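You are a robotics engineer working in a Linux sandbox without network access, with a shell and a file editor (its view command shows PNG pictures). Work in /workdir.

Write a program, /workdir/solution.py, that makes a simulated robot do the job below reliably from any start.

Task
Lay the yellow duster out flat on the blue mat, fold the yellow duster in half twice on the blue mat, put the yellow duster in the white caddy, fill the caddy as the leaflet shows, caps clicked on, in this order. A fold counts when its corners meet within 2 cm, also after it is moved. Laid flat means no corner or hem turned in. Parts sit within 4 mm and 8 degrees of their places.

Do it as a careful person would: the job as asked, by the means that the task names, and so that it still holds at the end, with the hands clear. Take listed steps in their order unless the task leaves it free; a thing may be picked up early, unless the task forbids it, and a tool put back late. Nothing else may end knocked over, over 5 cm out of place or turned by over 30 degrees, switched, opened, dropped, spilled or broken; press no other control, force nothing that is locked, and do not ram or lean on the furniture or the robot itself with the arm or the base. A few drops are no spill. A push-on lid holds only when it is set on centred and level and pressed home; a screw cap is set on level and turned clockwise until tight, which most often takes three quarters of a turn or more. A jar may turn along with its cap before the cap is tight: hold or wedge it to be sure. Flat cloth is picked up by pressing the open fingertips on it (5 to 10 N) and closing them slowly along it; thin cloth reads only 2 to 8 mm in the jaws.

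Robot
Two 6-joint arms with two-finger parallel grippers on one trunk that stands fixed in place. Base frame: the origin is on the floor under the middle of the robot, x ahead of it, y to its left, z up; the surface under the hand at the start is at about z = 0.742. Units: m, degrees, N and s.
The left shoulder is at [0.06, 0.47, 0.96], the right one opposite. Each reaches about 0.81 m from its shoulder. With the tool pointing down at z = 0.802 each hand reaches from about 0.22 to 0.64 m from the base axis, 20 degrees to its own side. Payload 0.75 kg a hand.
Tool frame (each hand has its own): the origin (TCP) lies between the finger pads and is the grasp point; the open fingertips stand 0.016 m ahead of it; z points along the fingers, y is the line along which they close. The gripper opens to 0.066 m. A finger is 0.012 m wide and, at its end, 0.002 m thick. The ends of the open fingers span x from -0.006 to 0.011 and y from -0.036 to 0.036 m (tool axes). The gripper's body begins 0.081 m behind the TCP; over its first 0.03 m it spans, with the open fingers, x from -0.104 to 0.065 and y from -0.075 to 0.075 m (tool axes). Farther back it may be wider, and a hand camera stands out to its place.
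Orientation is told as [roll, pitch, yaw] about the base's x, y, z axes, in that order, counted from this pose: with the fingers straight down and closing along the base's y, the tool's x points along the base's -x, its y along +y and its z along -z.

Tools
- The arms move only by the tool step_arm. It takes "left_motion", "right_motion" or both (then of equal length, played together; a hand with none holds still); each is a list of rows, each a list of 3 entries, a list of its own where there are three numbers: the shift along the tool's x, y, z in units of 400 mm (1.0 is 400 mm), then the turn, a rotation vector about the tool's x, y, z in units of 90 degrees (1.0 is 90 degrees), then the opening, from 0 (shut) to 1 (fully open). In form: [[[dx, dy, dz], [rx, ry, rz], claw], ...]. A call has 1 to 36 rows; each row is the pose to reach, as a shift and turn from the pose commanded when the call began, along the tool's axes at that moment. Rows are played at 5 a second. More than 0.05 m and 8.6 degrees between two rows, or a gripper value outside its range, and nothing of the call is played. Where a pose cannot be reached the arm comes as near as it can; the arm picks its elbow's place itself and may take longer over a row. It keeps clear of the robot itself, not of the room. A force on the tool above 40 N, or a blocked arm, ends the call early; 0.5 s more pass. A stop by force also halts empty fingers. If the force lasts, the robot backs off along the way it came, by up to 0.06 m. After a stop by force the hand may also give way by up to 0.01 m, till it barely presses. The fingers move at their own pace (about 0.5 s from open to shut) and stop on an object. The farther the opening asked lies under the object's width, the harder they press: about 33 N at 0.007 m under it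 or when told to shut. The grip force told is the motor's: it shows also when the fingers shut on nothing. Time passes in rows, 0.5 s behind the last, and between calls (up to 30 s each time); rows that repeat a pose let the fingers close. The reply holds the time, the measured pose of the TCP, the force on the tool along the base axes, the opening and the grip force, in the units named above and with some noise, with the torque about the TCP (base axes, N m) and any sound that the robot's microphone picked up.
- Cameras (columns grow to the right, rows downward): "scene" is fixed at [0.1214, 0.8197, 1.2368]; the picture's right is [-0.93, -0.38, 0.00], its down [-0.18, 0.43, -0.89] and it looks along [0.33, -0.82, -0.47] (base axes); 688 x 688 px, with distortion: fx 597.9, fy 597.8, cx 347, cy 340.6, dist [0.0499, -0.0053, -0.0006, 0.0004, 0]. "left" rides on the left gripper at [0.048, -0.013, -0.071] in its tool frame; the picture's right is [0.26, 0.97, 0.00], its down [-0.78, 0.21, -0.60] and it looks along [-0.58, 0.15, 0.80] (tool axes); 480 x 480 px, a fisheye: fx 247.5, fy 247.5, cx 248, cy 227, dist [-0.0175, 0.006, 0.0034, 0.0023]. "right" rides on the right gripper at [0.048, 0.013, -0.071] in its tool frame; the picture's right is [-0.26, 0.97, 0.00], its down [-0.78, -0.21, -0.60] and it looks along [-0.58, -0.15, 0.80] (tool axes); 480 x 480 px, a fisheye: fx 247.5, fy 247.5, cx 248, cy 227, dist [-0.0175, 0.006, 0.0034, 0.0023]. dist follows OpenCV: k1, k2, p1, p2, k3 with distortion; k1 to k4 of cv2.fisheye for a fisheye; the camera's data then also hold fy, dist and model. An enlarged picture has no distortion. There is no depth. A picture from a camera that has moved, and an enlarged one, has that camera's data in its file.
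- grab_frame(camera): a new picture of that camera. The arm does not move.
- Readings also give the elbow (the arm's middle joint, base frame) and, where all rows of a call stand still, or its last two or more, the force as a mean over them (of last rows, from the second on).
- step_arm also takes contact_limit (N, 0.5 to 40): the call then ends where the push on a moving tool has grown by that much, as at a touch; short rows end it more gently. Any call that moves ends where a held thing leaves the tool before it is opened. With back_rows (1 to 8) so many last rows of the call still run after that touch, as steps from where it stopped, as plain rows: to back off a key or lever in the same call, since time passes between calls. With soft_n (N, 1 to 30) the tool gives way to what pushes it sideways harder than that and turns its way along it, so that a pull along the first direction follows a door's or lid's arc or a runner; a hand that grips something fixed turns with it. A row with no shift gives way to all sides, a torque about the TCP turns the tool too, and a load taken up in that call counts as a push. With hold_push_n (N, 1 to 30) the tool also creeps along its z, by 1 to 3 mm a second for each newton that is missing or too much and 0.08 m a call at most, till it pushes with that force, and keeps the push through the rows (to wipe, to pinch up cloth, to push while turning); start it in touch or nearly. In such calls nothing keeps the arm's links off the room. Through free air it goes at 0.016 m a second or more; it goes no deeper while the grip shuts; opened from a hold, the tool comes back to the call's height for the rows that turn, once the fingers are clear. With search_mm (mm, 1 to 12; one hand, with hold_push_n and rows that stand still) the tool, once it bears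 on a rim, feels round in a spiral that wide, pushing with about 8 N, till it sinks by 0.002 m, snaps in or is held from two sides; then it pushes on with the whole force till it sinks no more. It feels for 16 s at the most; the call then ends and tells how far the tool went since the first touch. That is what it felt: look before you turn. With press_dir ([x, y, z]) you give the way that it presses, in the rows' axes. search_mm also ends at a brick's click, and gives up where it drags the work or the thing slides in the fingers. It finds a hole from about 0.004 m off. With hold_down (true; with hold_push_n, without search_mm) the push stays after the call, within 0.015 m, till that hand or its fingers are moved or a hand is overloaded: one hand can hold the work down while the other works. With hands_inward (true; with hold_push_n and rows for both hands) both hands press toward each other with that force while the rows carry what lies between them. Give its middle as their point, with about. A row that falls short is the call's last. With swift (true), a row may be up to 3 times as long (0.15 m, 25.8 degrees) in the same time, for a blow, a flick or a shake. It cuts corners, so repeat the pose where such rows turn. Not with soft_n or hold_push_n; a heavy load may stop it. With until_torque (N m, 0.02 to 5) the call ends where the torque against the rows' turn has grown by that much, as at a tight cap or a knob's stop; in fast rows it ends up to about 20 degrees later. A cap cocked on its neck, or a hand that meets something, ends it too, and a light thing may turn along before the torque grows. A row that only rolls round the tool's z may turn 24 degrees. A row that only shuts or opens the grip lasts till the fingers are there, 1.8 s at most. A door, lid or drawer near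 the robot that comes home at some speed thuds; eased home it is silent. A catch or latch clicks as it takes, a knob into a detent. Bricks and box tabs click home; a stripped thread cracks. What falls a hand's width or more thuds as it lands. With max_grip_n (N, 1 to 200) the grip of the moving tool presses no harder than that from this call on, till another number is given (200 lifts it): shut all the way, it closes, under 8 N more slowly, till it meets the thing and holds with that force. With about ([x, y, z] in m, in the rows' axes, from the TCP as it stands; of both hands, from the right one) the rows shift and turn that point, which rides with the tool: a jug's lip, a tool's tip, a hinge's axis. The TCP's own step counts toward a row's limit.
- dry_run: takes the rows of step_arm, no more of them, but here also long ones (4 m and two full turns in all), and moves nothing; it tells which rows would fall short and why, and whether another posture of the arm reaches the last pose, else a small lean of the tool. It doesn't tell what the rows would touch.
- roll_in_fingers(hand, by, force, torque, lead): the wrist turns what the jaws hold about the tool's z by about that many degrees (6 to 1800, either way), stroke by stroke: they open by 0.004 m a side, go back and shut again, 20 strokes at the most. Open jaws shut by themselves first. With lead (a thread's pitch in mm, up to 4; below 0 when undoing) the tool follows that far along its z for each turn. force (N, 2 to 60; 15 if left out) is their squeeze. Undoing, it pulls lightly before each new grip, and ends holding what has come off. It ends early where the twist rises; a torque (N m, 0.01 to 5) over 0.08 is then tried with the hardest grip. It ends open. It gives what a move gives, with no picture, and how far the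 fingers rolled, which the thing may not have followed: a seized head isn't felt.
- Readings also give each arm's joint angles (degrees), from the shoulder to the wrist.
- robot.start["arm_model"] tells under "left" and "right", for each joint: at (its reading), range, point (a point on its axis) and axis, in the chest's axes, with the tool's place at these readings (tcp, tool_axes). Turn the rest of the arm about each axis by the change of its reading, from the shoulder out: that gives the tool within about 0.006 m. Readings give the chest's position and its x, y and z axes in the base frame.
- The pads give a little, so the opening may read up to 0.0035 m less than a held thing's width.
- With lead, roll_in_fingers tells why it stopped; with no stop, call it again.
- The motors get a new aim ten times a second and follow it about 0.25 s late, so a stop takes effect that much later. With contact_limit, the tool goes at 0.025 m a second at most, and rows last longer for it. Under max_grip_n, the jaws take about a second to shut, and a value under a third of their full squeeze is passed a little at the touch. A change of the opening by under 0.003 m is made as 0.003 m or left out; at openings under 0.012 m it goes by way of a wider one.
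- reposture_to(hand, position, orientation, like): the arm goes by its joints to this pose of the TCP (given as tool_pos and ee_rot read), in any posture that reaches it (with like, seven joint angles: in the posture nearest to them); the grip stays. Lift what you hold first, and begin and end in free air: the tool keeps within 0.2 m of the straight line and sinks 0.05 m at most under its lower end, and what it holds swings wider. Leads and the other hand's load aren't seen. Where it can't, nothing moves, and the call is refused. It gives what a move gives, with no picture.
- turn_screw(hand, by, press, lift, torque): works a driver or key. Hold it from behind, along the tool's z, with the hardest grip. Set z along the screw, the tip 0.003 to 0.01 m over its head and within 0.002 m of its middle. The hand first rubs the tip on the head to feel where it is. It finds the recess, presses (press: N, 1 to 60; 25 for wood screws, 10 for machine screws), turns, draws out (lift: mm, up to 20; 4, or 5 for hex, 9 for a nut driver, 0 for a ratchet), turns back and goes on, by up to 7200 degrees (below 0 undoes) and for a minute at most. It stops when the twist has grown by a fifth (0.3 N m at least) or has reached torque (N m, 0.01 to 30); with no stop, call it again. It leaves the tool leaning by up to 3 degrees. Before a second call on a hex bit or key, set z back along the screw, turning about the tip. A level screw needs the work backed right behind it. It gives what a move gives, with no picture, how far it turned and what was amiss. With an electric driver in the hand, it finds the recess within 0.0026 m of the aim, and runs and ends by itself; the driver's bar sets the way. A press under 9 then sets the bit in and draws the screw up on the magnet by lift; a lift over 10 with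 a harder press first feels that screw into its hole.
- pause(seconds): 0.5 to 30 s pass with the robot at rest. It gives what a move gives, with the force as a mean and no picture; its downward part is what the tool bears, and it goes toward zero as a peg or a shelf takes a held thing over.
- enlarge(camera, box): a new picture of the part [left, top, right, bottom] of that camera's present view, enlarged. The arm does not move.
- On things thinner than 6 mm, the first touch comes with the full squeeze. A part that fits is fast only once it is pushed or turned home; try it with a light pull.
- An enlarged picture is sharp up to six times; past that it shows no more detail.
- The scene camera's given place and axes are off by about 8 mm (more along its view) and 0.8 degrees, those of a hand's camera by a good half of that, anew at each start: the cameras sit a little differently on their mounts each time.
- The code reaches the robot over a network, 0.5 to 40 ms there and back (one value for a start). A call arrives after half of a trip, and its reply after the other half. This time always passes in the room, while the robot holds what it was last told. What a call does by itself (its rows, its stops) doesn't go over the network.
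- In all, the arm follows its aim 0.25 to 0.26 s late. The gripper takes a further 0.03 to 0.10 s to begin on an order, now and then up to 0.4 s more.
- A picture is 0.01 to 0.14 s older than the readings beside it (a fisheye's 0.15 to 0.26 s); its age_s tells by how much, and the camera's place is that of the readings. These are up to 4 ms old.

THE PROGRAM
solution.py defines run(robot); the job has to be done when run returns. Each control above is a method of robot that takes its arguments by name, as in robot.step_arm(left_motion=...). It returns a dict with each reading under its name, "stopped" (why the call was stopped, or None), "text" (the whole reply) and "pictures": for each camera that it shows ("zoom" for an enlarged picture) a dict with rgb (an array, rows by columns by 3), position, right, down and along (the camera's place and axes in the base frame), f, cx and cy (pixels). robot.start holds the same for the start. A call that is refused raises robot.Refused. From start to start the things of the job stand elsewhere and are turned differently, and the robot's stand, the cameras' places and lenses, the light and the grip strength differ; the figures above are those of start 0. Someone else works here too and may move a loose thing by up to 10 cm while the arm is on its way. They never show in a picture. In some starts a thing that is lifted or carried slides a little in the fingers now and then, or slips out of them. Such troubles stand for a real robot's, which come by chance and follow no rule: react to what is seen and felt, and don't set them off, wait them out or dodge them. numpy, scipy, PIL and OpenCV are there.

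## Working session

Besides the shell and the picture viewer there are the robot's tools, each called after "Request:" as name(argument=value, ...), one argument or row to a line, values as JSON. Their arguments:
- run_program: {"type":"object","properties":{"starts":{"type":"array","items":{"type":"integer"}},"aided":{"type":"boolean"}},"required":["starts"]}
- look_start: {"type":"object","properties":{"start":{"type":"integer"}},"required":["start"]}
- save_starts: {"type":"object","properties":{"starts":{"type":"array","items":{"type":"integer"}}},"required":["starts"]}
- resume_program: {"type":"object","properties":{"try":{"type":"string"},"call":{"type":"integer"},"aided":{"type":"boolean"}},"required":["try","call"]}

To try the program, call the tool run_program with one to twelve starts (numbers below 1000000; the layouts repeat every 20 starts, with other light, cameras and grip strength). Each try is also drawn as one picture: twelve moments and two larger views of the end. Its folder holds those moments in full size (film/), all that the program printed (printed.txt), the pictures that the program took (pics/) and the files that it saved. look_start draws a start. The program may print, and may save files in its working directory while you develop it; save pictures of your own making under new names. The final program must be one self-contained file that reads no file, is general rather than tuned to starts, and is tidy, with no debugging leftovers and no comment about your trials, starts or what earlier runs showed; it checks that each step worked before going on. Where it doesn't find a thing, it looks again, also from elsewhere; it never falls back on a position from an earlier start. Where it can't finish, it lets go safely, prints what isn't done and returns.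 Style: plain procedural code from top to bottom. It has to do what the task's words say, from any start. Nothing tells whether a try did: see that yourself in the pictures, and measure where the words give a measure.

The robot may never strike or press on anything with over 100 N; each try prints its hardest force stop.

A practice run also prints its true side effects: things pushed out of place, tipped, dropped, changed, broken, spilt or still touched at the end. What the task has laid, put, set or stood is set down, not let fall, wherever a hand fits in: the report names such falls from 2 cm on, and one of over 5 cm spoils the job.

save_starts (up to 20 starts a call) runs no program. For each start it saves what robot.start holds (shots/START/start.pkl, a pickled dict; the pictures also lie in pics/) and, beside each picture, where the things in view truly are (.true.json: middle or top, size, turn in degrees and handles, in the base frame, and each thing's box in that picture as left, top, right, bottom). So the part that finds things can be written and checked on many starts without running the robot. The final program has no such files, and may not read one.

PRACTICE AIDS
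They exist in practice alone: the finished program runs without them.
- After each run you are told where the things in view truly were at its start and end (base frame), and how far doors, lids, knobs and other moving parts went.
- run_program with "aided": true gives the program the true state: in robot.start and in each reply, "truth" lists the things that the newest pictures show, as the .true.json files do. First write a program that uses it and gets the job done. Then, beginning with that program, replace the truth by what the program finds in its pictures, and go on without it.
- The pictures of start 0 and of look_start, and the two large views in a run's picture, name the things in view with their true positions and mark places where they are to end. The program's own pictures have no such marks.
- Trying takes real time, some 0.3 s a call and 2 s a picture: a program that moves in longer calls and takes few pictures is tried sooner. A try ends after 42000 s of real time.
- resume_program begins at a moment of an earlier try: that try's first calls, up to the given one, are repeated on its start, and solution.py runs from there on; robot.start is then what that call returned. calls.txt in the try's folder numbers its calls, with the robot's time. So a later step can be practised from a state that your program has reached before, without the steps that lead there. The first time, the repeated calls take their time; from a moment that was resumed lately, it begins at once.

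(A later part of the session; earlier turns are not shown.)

```bash
cd /workdir && grep -nE "^\[(29[0-9]|30[0-9]|31[0-9]|32[0-3]) " runs/070_start5748/dbg.txt | cut -c1-260 | head -50; sed -n '298,322p' runs/070_start5748/calls.txt | cut -c1-260; head -20 runs/070_start5748/dbg.txt | cut -c1-200
```

```text
219:[293 438s] over 0.0 0.0074
220:[294 439s] pushed 10 [0.5 2.6 5.1] [-2.0, -0.6, 8.6] 0
221:[295 441s] pushed 18 [0.9 2.3 5.3] [-1.4, -1.2, 13.7] 0
222:[296 442s] pushed 26 [0.7 2.2 5.5] [1.4, -0.1, 18.5] 0
223:[297 443s] pushed 33 [1.4 2.2 5.8] [-4.7, -1.4, 21.6] 0
224:[298 443s] SOUND heard snap
225:[298 444s] pushed 40 [1.4 2.2 6.8] [-1.8, -1.0, 26.8] 1
226:[300 448s] capped 1 ([0.0, 0.0, 1.5], 0) ([0.0, -1.5, -0.5], 0)
227:[300 448s] CHECKPOINT bottlecap 300
228:[300 448s] plan right tube cap None
229:[300 448s] plan left tube cap (np.float64(0.7), array([-30.331,  25.   ,   0.009]), array([ 0.433, -0.012,  0.742]))
230:[302 452s] refit tube cap 1 0.01 err [-250.7, -16.1, 0.6] tilt 0.0/0
231:[308 460s] located tube cap [(0.9, 'err [-0.6, -0.7, 0.6] tilt 0.0/0'), (0.0, 'err [-679.7, -326.4, 0.6] tilt 0.0/0'), (-0.0, 'err [-12.7, -186.2, 0.6] tilt 0.0/0')]
232:[312 465s] refit tube cap 2 0.98 err [-4.0, -0.2, 2.2] tilt 0.0/0
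233:[312 465s] refit tube cap 2 0.92 err [-8.2, 1.2, 5.7] tilt 90.0/0
234:[312 465s] refit tube cap 2 0.95 err [-9.1, 2.2, 5.7] tilt 90.0/0
235:[312 465s] refit tube cap 2 0.92 err [-7.6, 1.6, 5.5] tilt 90.0/0
236:[312 465s] refit tube cap 2 0.92 err [-8.4, 1.4, 5.8] tilt 90.0/0
237:[312 465s] refit tube cap 2 0.95 err [-9.2, 1.8, 5.9] tilt 90.0/0
238:[312 465s] refit tube cap 2 0.92 err [-7.1, 1.2, 5.5] tilt 90.0/0
239:[312 465s] EXAMINE tube cap [(np.float64(1.03), 'up'), (np.float64(0.81), -12), (np.float64(0.84), 107), (np.float64(0.82), 148), (np.float64(0.82), 164), (np.float64(0.84), -73), (np.float64(0.82), -31)]
240:[312 465s] plan right tube cap None
241:[312 465s] plan left tube cap None
242:[318 474s] located tube cap [(0.94, 'err [-2.0, -1.0, 0.6] tilt 0.0/0')]
243:[322 478s] refit tube cap 2 0.99 err [-3.1, -1.2, 2.0] tilt 0.0/0
244:[322 478s] refit tube cap 2 0.92 err [-6.2, -0.5, 5.2] tilt 90.0/0
245:[322 478s] refit tube cap 2 0.95 err [-8.6, 1.0, 5.5] tilt 90.0/0
246:[322 478s] refit tube cap 2 0.92 err [-6.8, 0.4, 5.3] tilt 90.0/0
247:[322 478s] refit tube cap 2 0.92 err [-6.8, -0.5, 5.2] tilt 90.0/0
248:[322 478s] refit tube cap 2 0.95 err [-8.5, 0.6, 5.5] tilt 90.0/0
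249:[322 478s] refit tube cap 2 0.92 err [-6.6, -0.0, 5.4] tilt 90.0/0
250:[322 478s] EXAMINE tube cap [(np.float64(1.06), 'up'), (np.float64(0.83), -6), (np.float64(0.84), 109), (np.float64(0.83), 153), (np.float64(0.83), 174), (np.float64(0.85), -71), (np.float64(0.83), -16)]
251:[322 478s] plan right tube cap None
252:[322 478s] plan left tube cap None
298 444.4 s step_arm
299 446.7 s step_arm
300 448.3 s step_arm
301 451.5 s step_arm
302 451.6 s enlarge
303 454.8 s step_arm
304 454.8 s grab_frame
305 457.4 s step_arm
306 457.5 s grab_frame
307 460.1 s step_arm
308 460.1 s grab_frame
309 462.9 s step_arm
310 463.0 s enlarge
311 464.8 s step_arm
312 464.8 s enlarge
313 470.6 s step_arm
314 470.6 s enlarge
315 472.4 s step_arm
316 472.5 s grab_frame
317 474.3 s step_arm
318 474.3 s grab_frame
319 475.9 s step_arm
320 476.0 s enlarge
321 477.8 s step_arm
322 477.8 s enlarge
[28 32s] caddy [ 0.0027 -0.001   0.7832] 6.08
[34 42s] located blower [(0.98, 'err [1.1, -1.5, 0.5] tilt 0.0/0')]
[34 42s] located bottle [(0.84, 'err [1.6, -0.5, 0.5] tilt 0.0/0'), (-0.25, 'err [42.5, -53.1, 0.5] tilt 0.0/0')]
[34 42s] located tube [(0.95, 'err [0.2, -1.7, 0.0] tilt 0.0/0'), (0.0, 'err [-128.7, 91.0, 0.0] tilt 0.0/0'), (0.0, 'err [-302.7, -305.0, 0.0] tilt 0.0/0')]
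[34 42s] located brush [(0.86, 'err [0.9, -0.7, 0.0] tilt 0.0/0')]
[34 42s] located bottle cap [(0.95, 'err [0.1, -0.8, 0.0] tilt 0.0/0')]
[34 42s] located tube cap [(0.95, 'err [0.2, -1.1, 0.6] tilt 0.0/0'), (0.02, 'err [-248.8, 129.5, 0.6] tilt 0.0/0'), (0.0, 'err [-416.8, -269.5, 0.6] tilt 0.0/0')]
[34 42s] CHECKPOINT found 34
[34 42s] plan right bottle None
[34 42s] plan left bottle (np.float64(0.24), array([-29.473,  20.   ,   0.002]), array([0.398, 0.023, 0.742]))
[36 48s] refit bottle 1 0.95 err [1.4, -0.6, 0.5] tilt 0.0/0
[39 53s] gripped bottle [-29.473  20.      0.002] 0.0298 21.4 [-1.1  0.8 -0.3]
[39 53s] carry [[0.669, 0.313, 0.045], [0.669, 0.243, 0.045], [0.669, 0.243, 0.045], [0.538, 0.058, 0.045]]
[43 63s] DROPPED bottle [0.5347 0.0586] 78
[51 73s] located bottle [(-0.19, 'err [-1.9, -16.4, 34.5] tilt 0.0/90')]
[55 79s] refit bottle 2 0.3 err [-0.4, -36.5, 34.5] tilt 0.0/90
[55 79s] refit bottle 2 0.59 err [21.1, -6.5, 0.0] tilt 90.0/90
[55 79s] refit bottle 2 0.99 err [1.0, -0.5, -1.2] tilt 90.0/90
[55 79s] refit bottle 2 0.67 err [-12.9, -2.8, -0.3] tilt 90.0/90
[55 79s] refit bottle 2 0.45 err [9.4, -24.0, -0.3] tilt 90.0/90
```

View /workdir/runs/070_start5748/film.png

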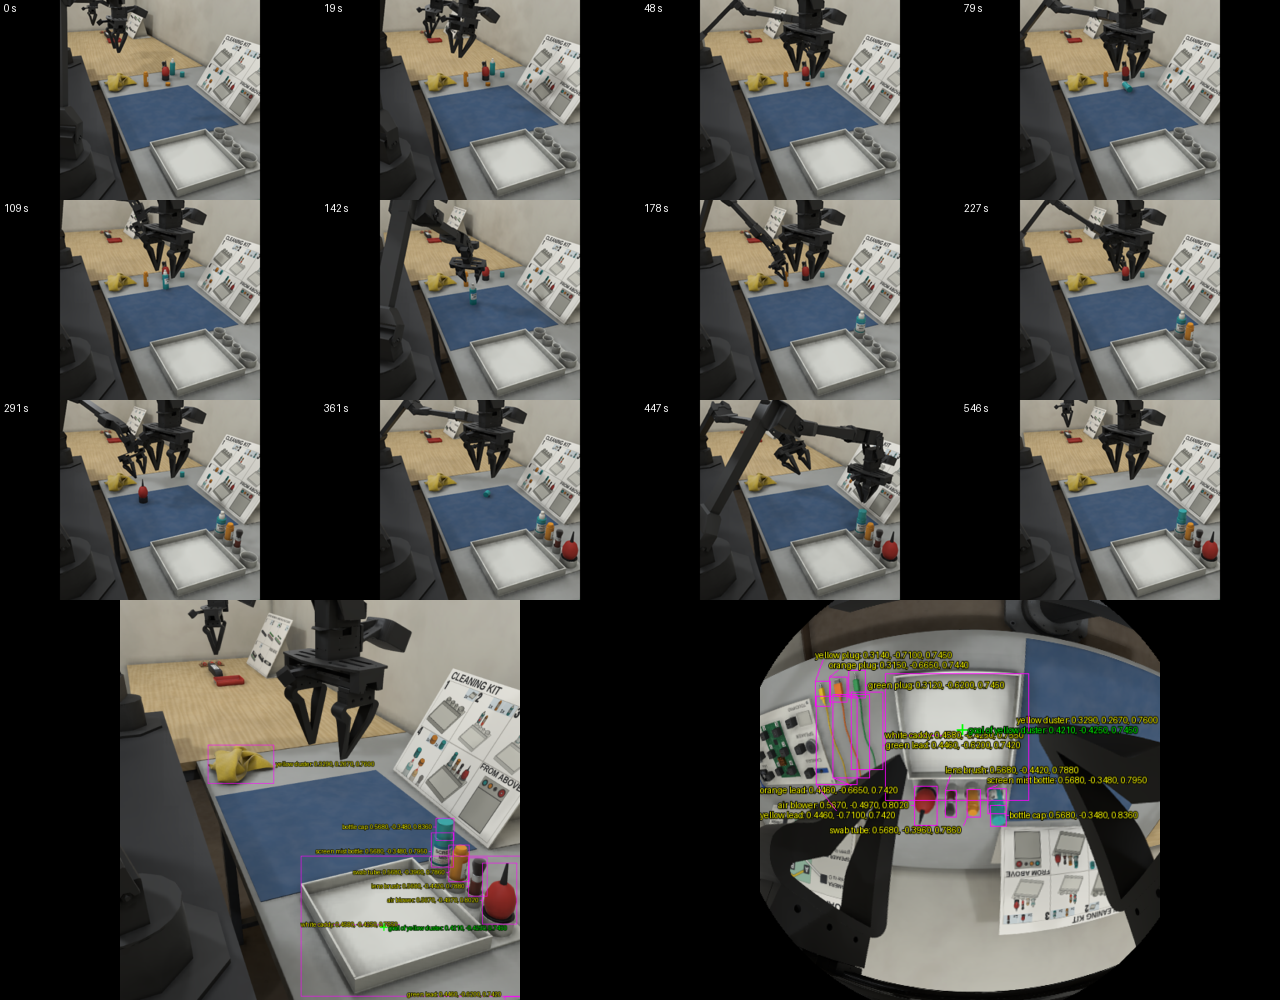

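```bash
cd /workdir && grep -n "^def " solution.py | tail -60; awk '/^def stow\(/,/^def fill_caddy/' solution.py | head -120
```

```text
2135:def examine(hand, name, xy):
2151:def search_parts(names, fallen=False):
2181:def well_floor(name):
2185:def rim_points(wells):
2191:def brightness(view):
2197:def fit_caddy(views, caddy, wells, steps):
2219:def locate_caddy(views):
2236:def shift_caddy(caddy):
2244:def find_caddy():
2266:def clearance(balls, without=()):
2275:def above_table(goal):
2280:def loose_opening(name, play=0.018):
2284:def grip_pose(name, place, grip):
2291:def backed(goal, by, up=0.0):
2295:def hover_over(name, goal):
2300:def grip_cost(hand, name, place, grip, play=0.018):
2313:def best_heading(hand, name, place, tilt, ahead, play=0.018, swings=(0, -15, 15, -30, 30, -45, 45, -60, 60, -80, 80)):
2326:def plan_move(hand, name, targets, play=0.018):
2342:def part_box(name, place, margin=0.012):
2348:def refit(name, views, place, spread, axes=np.eye(3), least=0.75):
2355:def forget(name):
2359:def update(name, place):
2368:def check_part(hand, name):
2374:def holds_part(hand, name):
2379:def take_part(hand, name, grip):
2401:def release(hand, name, play=0.018):
2408:def held_place(held, tool):
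2412:def pose_for(held, place, R):
2419:def low_way(hand, name, held, goal):
2445:def carry_part(hand, name, held, goal):
2457:def measure_held(hand, name, held, views, doubt=1.0):
2468:def free_spots(name, near):
2475:def spots_beside_mat(name, views, avoid):
2485:def clear_mat(views, avoid):
2497:def lower(hand, goal, step=0.004):
2504:def fits(hand, name, goal):
2510:def stand(hand, name, held, choices):
2529:def set_down(hand, name, plan):
2536:def side_grip(hand, name, place, tilt):
2547:def can_turn(hand, name, start, end):
2553:def plan_righting(name):
2579:def set_upright(name):
2600:def recover_parts(names):
2612:def place_in_caddy(name):
2619:def side_pose(target):
2630:def well_in_view(name, view):
2639:def sight(name, held, doubt):
2663:def way_in(name, held, R):
2680:def step_pose(held, target, step, R):
2684:def line_up(name, held, R):
2703:def enter(name, held, target, way, R):
2715:def seen_in_place(name):
2722:def bring(name, plan):
2747:def push(goal, firm):
2760:def press_cap(name, clicks):
2786:def hand_over(name):
2800:def stow(name):
2819:def fill_caddy():
2830:def withdraw():
2839:def run(robot):
def stow(name):
    """Put one part in its place in the caddy. Tells whether it is there."""
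    for attempt in range(8):
        missing = [other for other in SHAPES if other not in S["parts"] and (other == name or attempt == 1)]
        if missing:
            recover_parts(missing)
        if name not in S["parts"]:
            return False
        plan, clicks = plan_move("right", name, [place_in_caddy(name)], 0.012), S["clicks"]
        if plan is None:
            hand_over(name)
        elif bring(name, plan):
            if name in WELLS or press_cap(name, clicks):
                return True
            if name in S["parts"]:
                return False
    return False


def fill_caddy():
```

```bash
cd /workdir; python3 - <<'E'
import glob,os,collections,time
runs=collections.defaultdict(list)
for d in glob.glob('runs/*_start*'):
    runs[os.path.basename(d)[:3]].append(d)
prev=None
for k in sorted(runs):
    ds=runs[k]
    out=[]
    for d in ds:
        try:
            last=open(d+'/calls.txt').read().strip().split('\n')[-1].split()
            out.append((int(last[0]),float(last[1])))
        except Exception: pass
    ts=[os.path.getmtime(f) for d in ds for f in glob.glob(d+'/*')]
    if ts and out and (len(ds)<=3 or k>='064'):
        print(k,len(ds),'calls',min(o[0] for o in out),max(o[0] for o in out),'sim',min(o[1] for o in out),max(o[1] for o in out),time.strftime('%d %H:%M',time.gmtime(min(ts))),time.strftime('%d %H:%M',time.gmtime(max(ts))))
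E
for d in runs/068_start*; do echo $d $(tail -1 $d/calls.txt) $(stat -c '%y' $d/solution.py $d/film.png | cut -c12-19); done
```

```text
002 1 calls 13 13 sim 3.2 3.2 01 00:00 28 13:23
004 3 calls 67 76 sim 57.4 66.7 01 00:00 28 13:42
007 1 calls 122 122 sim 154.4 154.4 01 00:00 28 15:09
008 1 calls 114 114 sim 162.2 162.2 01 00:00 28 15:18
011 1 calls 163 163 sim 244.9 244.9 01 00:00 28 18:22
012 1 calls 155 155 sim 224.4 224.4 01 00:00 28 18:39
013 1 calls 149 149 sim 219.5 219.5 01 00:00 28 18:47
014 1 calls 159 159 sim 227.7 227.7 01 00:00 28 19:21
015 1 calls 155 155 sim 224.3 224.3 01 00:00 28 19:29
016 1 calls 154 154 sim 222.7 222.7 01 00:00 28 19:49
017 1 calls 149 149 sim 217.4 217.4 01 00:00 28 19:54
018 1 calls 142 142 sim 210.9 210.9 01 00:00 28 19:58
019 1 calls 147 147 sim 221.7 221.7 01 00:00 28 20:04
020 1 calls 153 153 sim 220.3 220.3 01 00:00 28 20:09
021 1 calls 151 151 sim 222.3 222.3 01 00:00 28 20:16
022 1 calls 150 150 sim 225.6 225.6 01 00:00 28 20:23
023 1 calls 153 153 sim 221.7 221.7 01 00:00 28 20:38
024 1 calls 153 153 sim 224.5 224.5 01 00:00 28 20:43
025 1 calls 154 154 sim 224.6 224.6 01 00:00 28 20:50
026 1 calls 168 168 sim 252.1 252.1 01 00:00 28 20:58
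029 3 calls 68 69 sim 71.4 72.0 01 00:00 28 22:29
036 1 calls 124 124 sim 167.2 167.2 01 00:00 29 03:13
037 1 calls 141 141 sim 210.7 210.7 01 00:00 29 03:54
038 1 calls 140 140 sim 201.9 201.9 01 00:00 29 04:00
039 1 calls 120 120 sim 174.4 174.4 01 00:00 29 04:11
046 1 calls 206 206 sim 293.9 293.9 01 00:00 29 14:30
047 1 calls 194 194 sim 271.7 271.7 01 00:00 29 14:47
048 1 calls 186 186 sim 264.1 264.1 01 00:00 29 14:53
049 1 calls 187 187 sim 265.1 265.1 01 00:00 29 15:00
050 1 calls 196 196 sim 273.9 273.9 01 00:00 29 15:06
051 1 calls 197 197 sim 276.8 276.8 01 00:00 29 15:14
052 1 calls 207 207 sim 291.5 291.5 01 00:00 29 15:25
053 1 calls 186 186 sim 266.9 266.9 01 00:00 29 15:32
054 1 calls 186 186 sim 265.1 265.1 01 00:00 29 15:37
055 1 calls 182 182 sim 259.4 259.4 01 00:00 29 15:42
056 1 calls 189 189 sim 267.2 267.2 01 00:00 29 15:52
057 1 calls 183 183 sim 261.6 261.6 01 00:00 29 15:56
058 1 calls 183 183 sim 260.7 260.7 01 00:00 29 16:01
059 1 calls 192 192 sim 273.4 273.4 01 00:00 29 16:07
060 1 calls 197 197 sim 275.8 275.8 01 00:00 29 16:15
064 12 calls 462 865 sim 637.6 1335.7 01 00:00 30 00:28
065 12 calls 87 372 sim 125.4 484.3 01 00:00 30 01:38
066 12 calls 255 344 sim 366.8 450.2 01 00:00 30 02:35
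067 12 calls 395 2411 sim 573.2 3845.1 01 00:00 30 10:25
068 12 calls 456 1041 sim 664.8 1550.0 01 00:00 30 13:13
069 12 calls 92 266 sim 150.1 282.4 01 00:00 30 13:55
070 12 calls 57 424 sim 81.0 676.4 01 00:00 30 14:32
runs/068_start5702 782 1236.3 s step_arm 10:44:34 00:00:00
runs/068_start5708 982 1550.0 s step_arm 10:44:28 00:00:00
runs/068_start5709 731 1114.9 s step_arm 10:44:34 00:00:00
runs/068_start5710 775 1225.4 s step_arm 10:43:49 00:00:00
runs/068_start5711 818 1263.9 s step_arm 10:44:34 00:00:00
runs/068_start5712 801 1194.7 s step_arm 10:43:48 00:00:00
runs/068_start5713 724 1072.4 s step_arm 10:43:47 00:00:00
runs/068_start5715 515 781.0 s step_arm 10:43:49 00:00:00
runs/068_start5716 1041 1526.6 s step_arm 10:43:47 00:00:00
runs/068_start5717 456 664.8 s step_arm 10:43:49 00:00:00
runs/068_start5718 846 1320.1 s step_arm 10:44:31 00:00:00
runs/068_start5719 462 666.9 s step_arm 10:44:32 00:00:00
```

```bash
cd /workdir && timeout 200 python3 dev/smoke.py 064_start5645 3 2>&1 | tail -8; grep -nE "truth|dbg|open\(|pickle|imwrite|imread|np\.load|np\.save" solution.py | head; sed -n '2819,2855p' solution.py
```

```text
the second fold was not made | the folds shifted as the duster was taken up 0.007
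the second fold was not made | None 0.007
the second fold was not made | the folds shifted as the duster was taken up 0.007
False True True
7
def fill_caddy():
    """Stand the parts in their wells and put the caps on, in the leaflet's order."""
    for name in SHAPES:
        if not stow(name):
            raise GiveUp("the %s is not in its place" % name)
        S["stowed"].add(name)


# ---------------------------------------------------------------- the job


def withdraw():
    """Set down what a hand may still hold, and take both hands clear."""
    for hand in HANDS:
        if S["aim"][hand][2] == 0 and width(hand) > 0.0008:
            move({hand: (at_height(pose(hand)[0], MAT_Z + 0.015),)}, step=0.01, contact_limit=10)
            let_go([hand], JAW)
    travel({hand: rest_pose(hand) for hand in HANDS})


def run(robot):
    begin(robot)
    try:
        views = calibrate()
        heap = describe_cloth(views) or find_cloth(S["mat"][:2])
        find_caddy()
        search_parts(list(SHAPES))
        clear_mat(views, heap["centre"])
        stow_duster(find_cloth(heap["centre"]))
        S["duster stowed"] = True
        find_caddy()
        fill_caddy()
        print("The folded duster and the kit are in the caddy.")
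    except (GiveUp, robot.Refused) as trouble:
        left = ["duster"] * ("duster stowed" not in S) + [name for name in SHAPES if name not in S["stowed"]]
        print("Stopped: %s. Not in place: %s." % (trouble, ", ".join(left)))
    withdraw()
```

```bash
cd /workdir; ls dev | tr '\n' ' '; echo; ls -la runs/068_start5717 | head -20; ls runs/068_start5717/pics | head -8; ls runs/068_start5717/pics | wc -l; nproc; cat dev/smoke.py | head -70; cat build.py
```

```text
__pycache__ an1.py an10.py an11.py an12.py an13.py an14.py an15.py an16.py an17.py an2.py an20.py an21.py an3.py an4.py an5.py an6.py an7.py an8.py an9.py bench_locate.py c1.py c2.py cal1.pkl cam0.py chk1.py chk2.py corn2.pkl corn2.py corn3.py curl_aided.pkl curl_data.py curl_show.py curl_stat.py d.sh devtools.py e10.py e11.py e12.py e13.py e14.py e15.py e16.py e17.py e18.py e19.py e2.py e20.py e21.py e22.py e23.py e24.py e3.py e4.py e5.py e6.py e7.py e8.py e9.py ed.py edgetest.py edgetest2.py ex_cases0.pkl ex_cases1.pkl ex_data.py f2.pkl final_067.py final_068.py final_069a.py final_069b.py flatshow.py gap1.py gap2.py heelshow.py heelshow2.py kin0.py lg.py lib0.py lint.py locate_cases.pkl locate_out.pkl m1.py m10.py m11.py m14.py m15.py m16.py m17.py m2.py m3.py m4.py m5.py m6.py m7.py m8.py m9.py mk_locate.py mock.py nips.py old_classical.txt old_pushback.txt old_shovel.txt old_tent.txt old_twist.txt p1.py p2.py p3.py p4.py p5.py p6.py p7.py p8.py pk1.py pk2.py pk3.py pk4.py pk5.py pk6.py pk7.py pk8.py pk9.py ply0.py ply1.py plyshow.py pm.py queue.txt run_locate.py servo.npy sh.sh sheet_end.py show64.py show65.py show_tag.py smoke.py sn1.py sn2.py sol.py src_026 src_028 src_032 src_034 src_035 src_035b src_036a src_038 src_039 src_040 src_040b src_041 src_043 src_044 src_045 src_060 src_061 src_063 src_064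 src_065b src_067 src_068 src_068b src_069a stat15.py stat15b.py stat16.py stat17.py stat18.py stat19.py stat20.py stat21.py stat22.py stat23.py stat24.py stat25.py stat26.py stat27.py stat28.py stat29.py stat30.py stat31.py stat32.py stat33.py stat34.py stat35.py stat36.py stat37.py stat38.py stat39.py stat40.py stat41.py stat42.py stat43.py stat44.py stat45.py stat46.py stat47.py stat48.py stat49.py stat50.py stat51.py stat52.py stat53.py stat54.py stat55.py stat56.py stat57.py t1.py t10.py t2.py t3.py t4.py t5.py t6.py t7.py t8.py t9.py tested_068.py turned.py zs.py 
total 1232
drwxr-xr-x   4 agent agent    4096 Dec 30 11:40 .
drwxr-xr-x 330 agent agent   12288 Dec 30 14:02 ..
-rw-r--r--   1 agent agent    9400 Jan  1  1970 calls.txt
drwxr-xr-x   2 agent agent    4096 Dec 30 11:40 film
-rw-r--r--   1 agent agent 1074428 Jan  1  1970 film.png
drwxr-xr-x   2 agent agent   12288 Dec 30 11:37 pics
-rw-r--r--   1 agent agent      48 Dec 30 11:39 printed.txt
-rw-r--r--   1 agent agent  132398 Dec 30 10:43 solution.py
000_left.json
000_left.png
000_right.json
000_right.png
000_scene.json
000_scene.png
004_left.json
004_left.png
258
2
# runs the FINAL build's cloth code on a kinematic stand-in with recorded pictures, to catch exceptions
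import sys,random; sys.path.insert(0,'/workdir/dev'); sys.path.insert(0,'/workdir')
import sol, solution as F, numpy as np, cv2
log,vs=sol.load_run(sys.argv[1]); S=F.S; S.update(sol.S); S['stowed']=set(); S.setdefault('crease aside',0.003); S['parts']={}
ply=[v for v in vs if v.get('tag')]
def send(rows,**o):
    S['reply']['t']+=1
    for h,r in rows.items():
        p,R,op=r[-1]; S['command'][h]=(p,R); S['joints'][h]=F.inverse(h,p,R,S['joints'][h]); S['reply'][h+'_grip_width']=op if op>0 else random.choice([0,0.0021,0.0021,0.0035,0.005]); S['reply'][h+'_grip_force']=16
F.send=send; F.command_for=lambda h,q: F.forward(h,q)[:2]; F.find_track=lambda h: S['adrift'].discard(h)
def look(cam,around=None):
    c=np.mean(around,0)[:2] if around is not None else S['mat'][:2]
    v=min(random.sample(ply,min(len(ply),12)),key=lambda v:F.norm(F.on_plane(v,[[240,240]],0.742)[0,:2]-c))
    return dict(sol.img(v))
F.look=look
def rect(c,a,b):
    k=np.array([c+[-a,-b],c+[a,-b],c+[a,b],c+[-a,b]]); cells=np.zeros(F.PLAN.shape[:2],np.uint8); cv2.fillPoly(cells,[np.round((k-F.PLAN[0,0])/F.CELL)[:,::-1].astype(np.int32)],1)
    o=F.outline_of(cells); return dict(corners=k,box=k,centre=c,outline=o,tips=F.outline_tips(o),share=cells.sum()*(F.CELL/F.SIDE_LENGTH)**2)
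c=F.work_centre(); sq=rect(c,.157,.157); st=rect(c-[.03,0],.088,.157); st2=rect(c-[.03,0],.08,.157)
F.margin_at_=F.margin_at
F.margin_at=lambda h,n,i:(F.margin_at_(h,n,i)[0]*0+n,random.choice([0,.008]))
F.even_out_=F.even_out; F.even_out=lambda cl:(F.even_out_(cl),c-[.11,0])[1]
F.has_cloth_=F.has_cloth
for k in range(int(sys.argv[2])):
    pk=rect(c+[-.03,.02],random.choice([.081,.086,.091]),.08); seq=[st,st2,pk,pk]+[rect(S['caddy'][:2],.08,.08)]*4
    F.find_cloth=lambda *a: seq.pop(0); F.find_caddy=lambda:None
    ff=F.first_fold; F.first_fold=lambda cl:ff(cl) or True
    cl,flaw=F.fold_twice(sq); F.first_fold=ff
    F.learn_skew(pk); F.square_up(pk)
    print(flaw, '|', F.into_tray(pk)[1], round(float(S['crease aside']),4))
F.smooth(rect(c,.148,.148)); print(F.spread_toward(sq,0), F.best_pair(st,False,1) is not None, F.fetch(st,np.array([1,0]),0)); F.survey_pose('left',c); F.withdraw()
print(len(F.spots_beside_mat('blower',[sol.img(vs[0])],c)))
import sys, glob
# build.py [experiment.py]: concatenates src/*.py (+ devtools + experiment) into solution.py
code=''.join(open(f).read() for f in sorted(glob.glob('/workdir/src/*.py')))
lib=code+open('/workdir/dev/devtools.py').read()
open('/workdir/dev/sol.py','w').write(lib)
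if len(sys.argv)>1: code=lib+'\n'+open(sys.argv[1]).read()+'\ndef run(robot):\n    dev_run(robot, body)\n'
else:
    import re
    code=re.sub(r'(?m)^.*#DBG\n','',code).rstrip()+'\n'
compile(code,'solution.py','exec')
open('/workdir/solution.py','w').write(code)
```

```bash
cd /workdir && diff dev/final_068.py runs/068_start5717/solution.py | head -150; grep -n "robot" solution.py | head -30
```

```text
1295c1295
< PATIENCE = 3600                          # after so many seconds the duster is not opened out any more
---
> PATIENCE = 1400                          # after so many seconds the duster is not opened out any more
199:def begin(robot):
200:    start = robot.start
203:    S.update(robot=robot, shoulder={}, offset={}, mount={}, mount_read={}, command={}, aim={}, lead={},
258:    """After a move that the robot ended or steered by itself, go on from where the hand is."""
270:        reply = S["robot"].reposture_to(hand=hand, position=p.tolist(), like=np.insert(np.degrees(q), 2, 0).tolist(),
272:    except S["robot"].Refused:
290:        reply = S["robot"].step_arm(**motions, **options)
432:        picture = S["robot"].enlarge(camera=camera, box=[int(b) for b in np.r_[corner, corner + side]])["pictures"]["zoom"]
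434:        picture = S["robot"].grab_frame(camera=camera)["pictures"][camera]
711:    """Balls along the edge of the robot's own platform, and over the face of the leaflet behind the mat."""
1382:    """Lift the duster by two points and lay it down away from the robot; aslant if it hangs by its diagonal."""
1412:    """Lift the duster by its near corners, lay it down toward the robot and spread the corners out again."""
1542:    """Lift the duster by the middles of its sides and lay it down away from the robot, the lower half a little longer."""
2839:def run(robot):
2840:    begin(robot)
2852:    except (GiveUp, robot.Refused) as trouble:
```

```bash
cd /workdir && diff runs/068_start5717/solution.py solution.py | cut -c1-170 | head -330
```

```text
758c758
<     """Waypoints from one pose to another along which the joints move evenly, so that the wrist never straightens and flips."""
---
>     """Waypoints from one pose to another along which the joints move evenly, so that the wrist never flips or winds up to its stop."""
759a760,761
>     steps = [(blend(start, end, t), a + t * (b - a)) for t in (0.25, 0.5, 0.75)]
>     winds = any(abs(inverse(hand, *straight[:2])[5] - q[5]) > 2.0 for straight, q in steps)
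761,764c763,765
<     for t in (0.25, 0.5, 0.75):
<         straight = blend(start, end, t)
<         p, R = forward(hand, a + t * (b - a))[:2]
<         points.append(straight if reachable(hand, *straight[:2]) else (at_height(p, max(p[2], straight[0][2])), R, straight[2]))
---
>     for straight, q in steps:
>         p, R = forward(hand, q)[:2]
>         points.append(straight if reachable(hand, *straight[:2]) and not winds else (at_height(p, max(p[2], straight[0][2])), R, straight[2]))
998a1000,1009
> def sheen_at(view, corner, sides):
>     """How much paler the duster is about a corner than farther in. A tip that curls up is seen at a flat angle, and looks pale."""
>     steps = np.arange(-0.045, 0.005, 0.0005)
>     plan = corner[:2] + steps[:, None, None] * sides[0] + steps[:, None] * sides[1]
>     pixels = project(view, np.dstack([plan, np.full(plan.shape[:2], corner[2])]))
>     rgb, inside = sample(view["rgb"].astype(np.float32), pixels), ~grow(sample(cloth_mask(view).astype(np.float32), pixels) < 0.5, 6)
>     pale, tip = ndimage.median_filter(rgb[..., 2] / (rgb[..., :2].mean(2) + 1), 9), inside & (norm(plan - corner[:2]) < 0.024)
>     return pale[tip].max() - np.median(pale[inside]) if tip.any() else 0.0
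> 
> 
1295c1306
< PATIENCE = 1400                          # after so many seconds the duster is not opened out any more
---
> PATIENCE = 3600                          # after so many seconds the duster is not opened out any more
1559c1570,1571
<     Returns that of the uppermost layer or None, the corner of the angle that holds them all, and those that stand out under it."""
---
>     Returns that of the uppermost layer or None, the corner of the angle that holds them all, those that stand out under it,
>     and whether it curls up."""
1567,1568c1579,1580
<             return top, rim, sorted(lower, key=lambda point: -point @ sides[0])
<     return None, None, []
---
>             return top, rim, sorted(lower, key=lambda point: -point @ sides[0]), sheen_at(view, at_height(rim, at[2]), sides) > 0.065
>     return None, None, [], False
1601c1613
<             top, _, lower = read_corner(hand, corner - (attempt == 0) * short * sides[0], sides, 2)
---
>             top, _, lower, _ = read_corner(hand, corner - (attempt == 0) * short * sides[0], sides, 2)
1747a1760,1764
> def time_to_spare():
>     """While there is time, a packet that is only doubtful is made anew too."""
>     return S["reply"]["t"] < 0.7 * PATIENCE
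> 
> 
1752c1769
<     top, rim, _ = read_corner("left", corner, sides, 4) if hovers else (None, None, [])
---
>     top, rim = read_corner("left", corner, sides, 4)[:2] if hovers else (None, None)
1756,1757c1773,1774
<     top, rim, _ = read_corner("left", corner, sides, 4)
<     return top is not None and np.all(sides @ (rim - top) < [0.0135, 0.012])
---
>     top, rim, _, curled = read_corner("left", corner, sides, 4)
>     return top is not None and np.all(sides @ (rim - top) < [0.0135, 0.012]) and not (curled and time_to_spare())
1820c1837
<     top, rim, _ = read_corner("right", corner, sides, 4)
---
>     top, rim = read_corner("right", corner, sides, 4)[:2]
1825,1826c1842,1843
<     top, rim, _ = read_corner("right", corner, sides, 4)
<     return top is not None and norm(rim - top) < 0.014
---
>     top, rim, _, curled = read_corner("right", corner, sides, 4)
>     return top is not None and norm(rim - top) < 0.014 and not (curled and time_to_spare())
1854,1855c1871
<     deepest = 0.17 if S["reply"]["t"] < PATIENCE / 2 else 0.175       # while there is time, a doubtful packet is made anew too
<     return cloth, None if square and is_packet(cloth, deepest) else "the four corners do not meet"
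---
>     return cloth, None if square and is_packet(cloth, 0.17 if time_to_spare() else 0.175) else "the four corners do not meet"
2050c2066
< def likely_spots(name, views):
---
> def likely_spots(name, views, fallen=False):
2052a2069
>     bands = [(0, 2000 * PARTS[name][0])] if fallen else bands
2084,2085c2101,2152
< def search_parts(names):
<     """Look for parts where they were last, and then all over the table. Tells whether all were found."""
---
> def lying_at(name, xy, heading):
>     """The place of a part that lies on its side, with its middle over a point and its top toward a heading."""
>     axis = at_height(direction(heading), 0)
>     return at_height(xy, ground_at(xy) + PARTS[name][0]) - axis * PARTS[name][1] / 2, axis
> 
> 
> def lies(place):
>     return place[1][2] < 0.5
> 
> 
> def groove_on(name, view, place):
>     """How dark a picture shows the groove that runs round a cap just under its top."""
>     across, turns = unit(np.cross(place[1], view["p"] - place[0])), np.radians(np.arange(-50, 50, 2))
>     ring = PARTS[name][0] * (np.outer(np.cos(turns), np.cross(across, place[1])) + np.outer(np.sin(turns), across))
>     points = place[0] + ring[:, None] + (PARTS[name][1] + np.arange(-0.007, 0, 0.0001))[:, None] * place[1]
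>     light = ndimage.uniform_filter(np.log(sample(view["rgb"].astype(np.float32), project(view, points)).mean(2) + 5), (4, 2))
>     return np.median((ndimage.grey_closing(light, size=(1, 13)) - light)[:, 15:60].max(1))
> 
> 
> def agreement(name, views, place):
>     """How exactly a part in some place covers its colour in close pictures, and no bare ground; for a cap also whether its groove shows."""
>     marks = []
>     for view in views:
>         body, colour = drawn(view, name, place), colour_mask(view, COLOURS[name][0])
>         if ("free", name) not in view:
>             view["free", name] = ~grow(np.any([finger_mask(view)] + [drawn(view, *part) > 0 for part in S["parts"].items()], axis=0), 4)
>         about = view["free", name] & (cv2.blur(body.astype(np.float32), (61, 61)) > 0.01)
>         beside, plain = view["rgb"][about & (body == 0)][::7], view["rgb"][about & (body == 1) & ~colour]
>         bare = (norm(plain - np.median(beside, axis=0)) < 20).sum() / 2 if len(beside) else 0
>         marks.append((about & colour & (body > 0)).sum() / ((about & (colour | (body == 2))).sum() + bare + 50))
>         marks[-1] += 0.8 * min(groove_on(name, view, place), 0.15) if name in CAP_ON else 0
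>     return np.mean(marks)
> 
> 
> def examine(hand, name, xy):
>     """Look at a spot from close by and from two sides. Returns the place of a part that stands or lies about there, or None."""
>     views, (radius, height) = [], PARTS[name]
>     about = [at_height(xy + (0.6 * height + 0.022) * direction(heading), MAT_Z + radius) for heading in range(0, 360, 45)]
>     for swing in (50, -50):
>         travel({hand: viewpoint(hand, at_height(xy, TABLE_Z), 0.17, swing)}, hold=1)
>         views.append(look(hand, np.array(about + [at_height(xy, MAT_Z + height + 0.01)])))
>     starts, shifts = [(at_height(xy, ground_at(xy)), UP)], [0] if name in CAP_ON else np.linspace(-0.4, 0.4, 5) * height
>     for sector in np.arange(0, 360, 20).reshape(6, 3):
>         places = [lying_at(name, xy + shift * direction(heading), heading) for heading in sector for shift in shifts]
>         starts.append(max(places, key=lambda place: agreement(name, views, place)))
>     places = [place for place in (refit(name, views, start, (0.008, 0.008, 0.0005, 0, 0, 20)) for start in starts) if place]
>     marks = [agreement(name, views, place) - 0.03 * lies(place) for place in places]
>     return places[np.argmax(marks)] if marks and max(marks) > 0.6 else None
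> 
> 
> def search_parts(names, fallen=False):
>     """Look for parts where they were last, and then all over the table; if asked, also for fallen ones. Tells whether all were found."""
2093c2160,2167
<         locate_parts(views, [name for name in names if name not in S["parts"]])
---
>         sought = [name for name in names if name not in S["parts"]]
>         locate_parts(views, sought)
>         for name in sought if fallen else ():
>             place = S["parts"].pop(name, None)
>             for xy in [place[0][:2]] if place else likely_spots(name, views, True)[:1]:
>                 place = examine(hand, name, xy) or place
>             if place:
>                 S["parts"][name] = place
2295c2369
<     """Measure a standing part anew from close by. Tells whether it is still about there."""
---
>     """Measure a part on the table anew from close by. Tells whether it is still about there."""
2297c2371
<     return update(name, refit(name, [view], S["parts"][name], (0.006, 0.006, 0.0003, 0, 0, 0)))
---
>     return update(name, refit(name, [view], S["parts"][name], (0.006, 0.006, 0.0003, 0, 0, 8 * lies(S["parts"][name]))))
2461a2536,2611
> def side_grip(hand, name, place, tilt):
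>     """The cheapest grip on a lying part, as (cost, grip), or None. To reach farther the hand may lean sideways, round the part."""
>     for roll in (0, 10, -10, 20, -20, 28, -28):
>         grip = (angle_of(place[1]) + 180 * (tilt < 0) + roll, tilt, 0.011)
>         if finger_points(*grip_pose(name, place, grip))[:, 2].min() > ground_at(place[0]) - 0.003:
>             cost = grip_cost(hand, name, place, grip)
>             if cost is not None:
>                 return cost + abs(roll) / 8, grip
>     return None
> 
> 
> def can_turn(hand, name, start, end):
>     """Tells whether a hand can go straight from one grip on a part to another, a little above the table."""
>     passed = [blend(raised(start, 0.03), raised(end, 0.03), t) for t in np.linspace(0, 1, 9)]
>     return all(reachable(hand, *tool[:2], -0.004) and clearance(fine_balls(*tool), [name]) > 0.006 for tool in passed)
> 
> 
> def plan_righting(name):
>     """How a hand can take a fallen part and stand it up: (hand, grip, place, tool axes there), or None.
> 
>     A cap may be let go while it still leans; it rocks upright by itself. Failing all that, the part is laid down where it is easier."""
>     place, options = S["parts"][name], []
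>     middle = middle_of(name, place)[:2]
>     spots = [middle] + [spot[0][:2] for spot in free_spots(name, middle)[2::3]]
>     for hand, tilt in [(hand, side * tilt) for hand in HANDS for side in (1, -1) for tilt in range(40, 141, 5)]:
>         taking = side_grip(hand, name, place, tilt)
>         for xy, swing in [(xy, swing) for xy in spots for swing in range(-120, 121, 30)] if taking else []:
>             heading, effort = taking[1][0] + swing, taking[0] + abs(swing) / 60 + 8 * norm(xy - middle)
>             ahead, putting = np.sign(tilt) * direction(heading), (heading, tilt, taking[1][2])
>             for lean in np.radians([0, 8, 16, 22] if name in CAP_ON else [0]) if abs(tilt) < 90 else []:
>                 target = at_height(xy, ground_at(xy) + PARTS[name][0] * np.sin(lean)), at_height(np.sin(lean) * ahead, np.cos(lean))
>                 options.append((effort + 10 * lean, hand, taking[1], target, putting))
>             if abs(swing) > 20 and on_mat(xy, 0.06):
>                 unease = 60 * norm(xy - S["shoulder"][hand][:2]) + abs(wrap(angle_of(-ahead) - bearing(hand, xy))) / 10
>                 options.append((effort + 40 + unease, hand, taking[1], lying_at(name, xy, angle_of(ahead)), putting))
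>     for _, hand, grip, target, putting in sorted(options, key=lambda option: option[0]):
>         goal = grip_pose(name, target, putting)
>         if (above_table(goal) and reachable(hand, *goal[:2], 0.004) and grip_cost(hand, name, target, putting) is not None
>                 and can_turn(hand, name, grip_pose(name, place, grip), goal)):
>             return hand, grip, target, goal[1]
>     return None
> 
> 
> def set_upright(name):
>     """Take a fallen part up, turn it and set it down. Its place is unknown afterward. Tells whether there was a way to."""
>     plan = plan_righting(name)
>     if plan is None:
>         forget(name)
>         return False
>     hand, grip, target, R = plan
>     held = take_part(hand, name, grip)
>     if held is not None:
>         goal = pose_for(held, target, R)
>         stopped = move({hand: [raised(S["aim"][hand], 0.03), raised(goal, 0.03), raised(goal, 0.015)]}, step=0.02, turn=5, hold=1)
>         S["last seen"][name] = held_place(held, pose(hand))[0][:2]
>         if not stopped and holds_part(hand, name):
>             held = measure_held(hand, name, held, [look(hand, part_box(name, held_place(held, pose(hand)), 0.025))]) or held
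>             goal = pose_for(held, target, R) if fits(hand, name, pose_for(held, target, R)) else goal
>             move({hand: raised(goal, 0.012)}, step=0.01)
>             lower(hand, raised(goal, -0.002))
>         release(hand, name)
>     return True
> 
> 
> def recover_parts(names):
>     """Search for lost parts, and stand up those that have fallen over."""
>     for attempt in range(5):
>         search_parts([name for name in names if name not in S["parts"]], True)
>         fallen = [name for name in names if name in S["parts"] and lies(S["parts"][name])]
>         if attempt == 4:
>             for name in fallen:
>                 forget(name)
>         elif not any([set_upright(name) for name in fallen]):
>             return
> 
> 
2654c2804,2806
<         if missing and not search_parts(missing) and name not in S["parts"]:
---
>         if missing:
>             recover_parts(missing)
>         if name not in S["parts"]:
```

```bash
cd /workdir && for r in $(ls -d runs/064_start* | head -4); do echo "== $r"; timeout 60 python3 dev/smoke.py $(basename $r) 3 2>&1 | tail -5; done; cmp solution.py dev/final_069b.py && echo unchanged
```

```text
== runs/064_start5640
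the second fold was not made | None 0.0047
the four corners do not meet | the corners have parted in the tray 0.0047
the four corners do not meet | None 0.0047
False True True
21
== runs/064_start5641
  File "/workdir/solution.py", line 1573, in read_corner
    view = look(hand, box_round(near - 0.016 * sides.sum(0), 0.055))
  File "/workdir/dev/smoke.py", line 13, in look
    v=min(random.sample(ply,min(len(ply),12)),key=lambda v:F.norm(F.on_plane(v,[[240,240]],0.742)[0,:2]-c))
ValueError: min() iterable argument is empty
== runs/064_start5642
the four corners do not meet | the corners have parted in the tray 0.003
the second fold was not made | the corners have parted in the tray 0.003
the second fold was not made | the corners have parted in the tray 0.003
True True False
9
== runs/064_start5643
the second fold was not made | None 0.003
the second fold was not made | None 0.003
the second fold was not made | the folds shifted as the duster was taken up 0.003
False True False
15
unchanged
```

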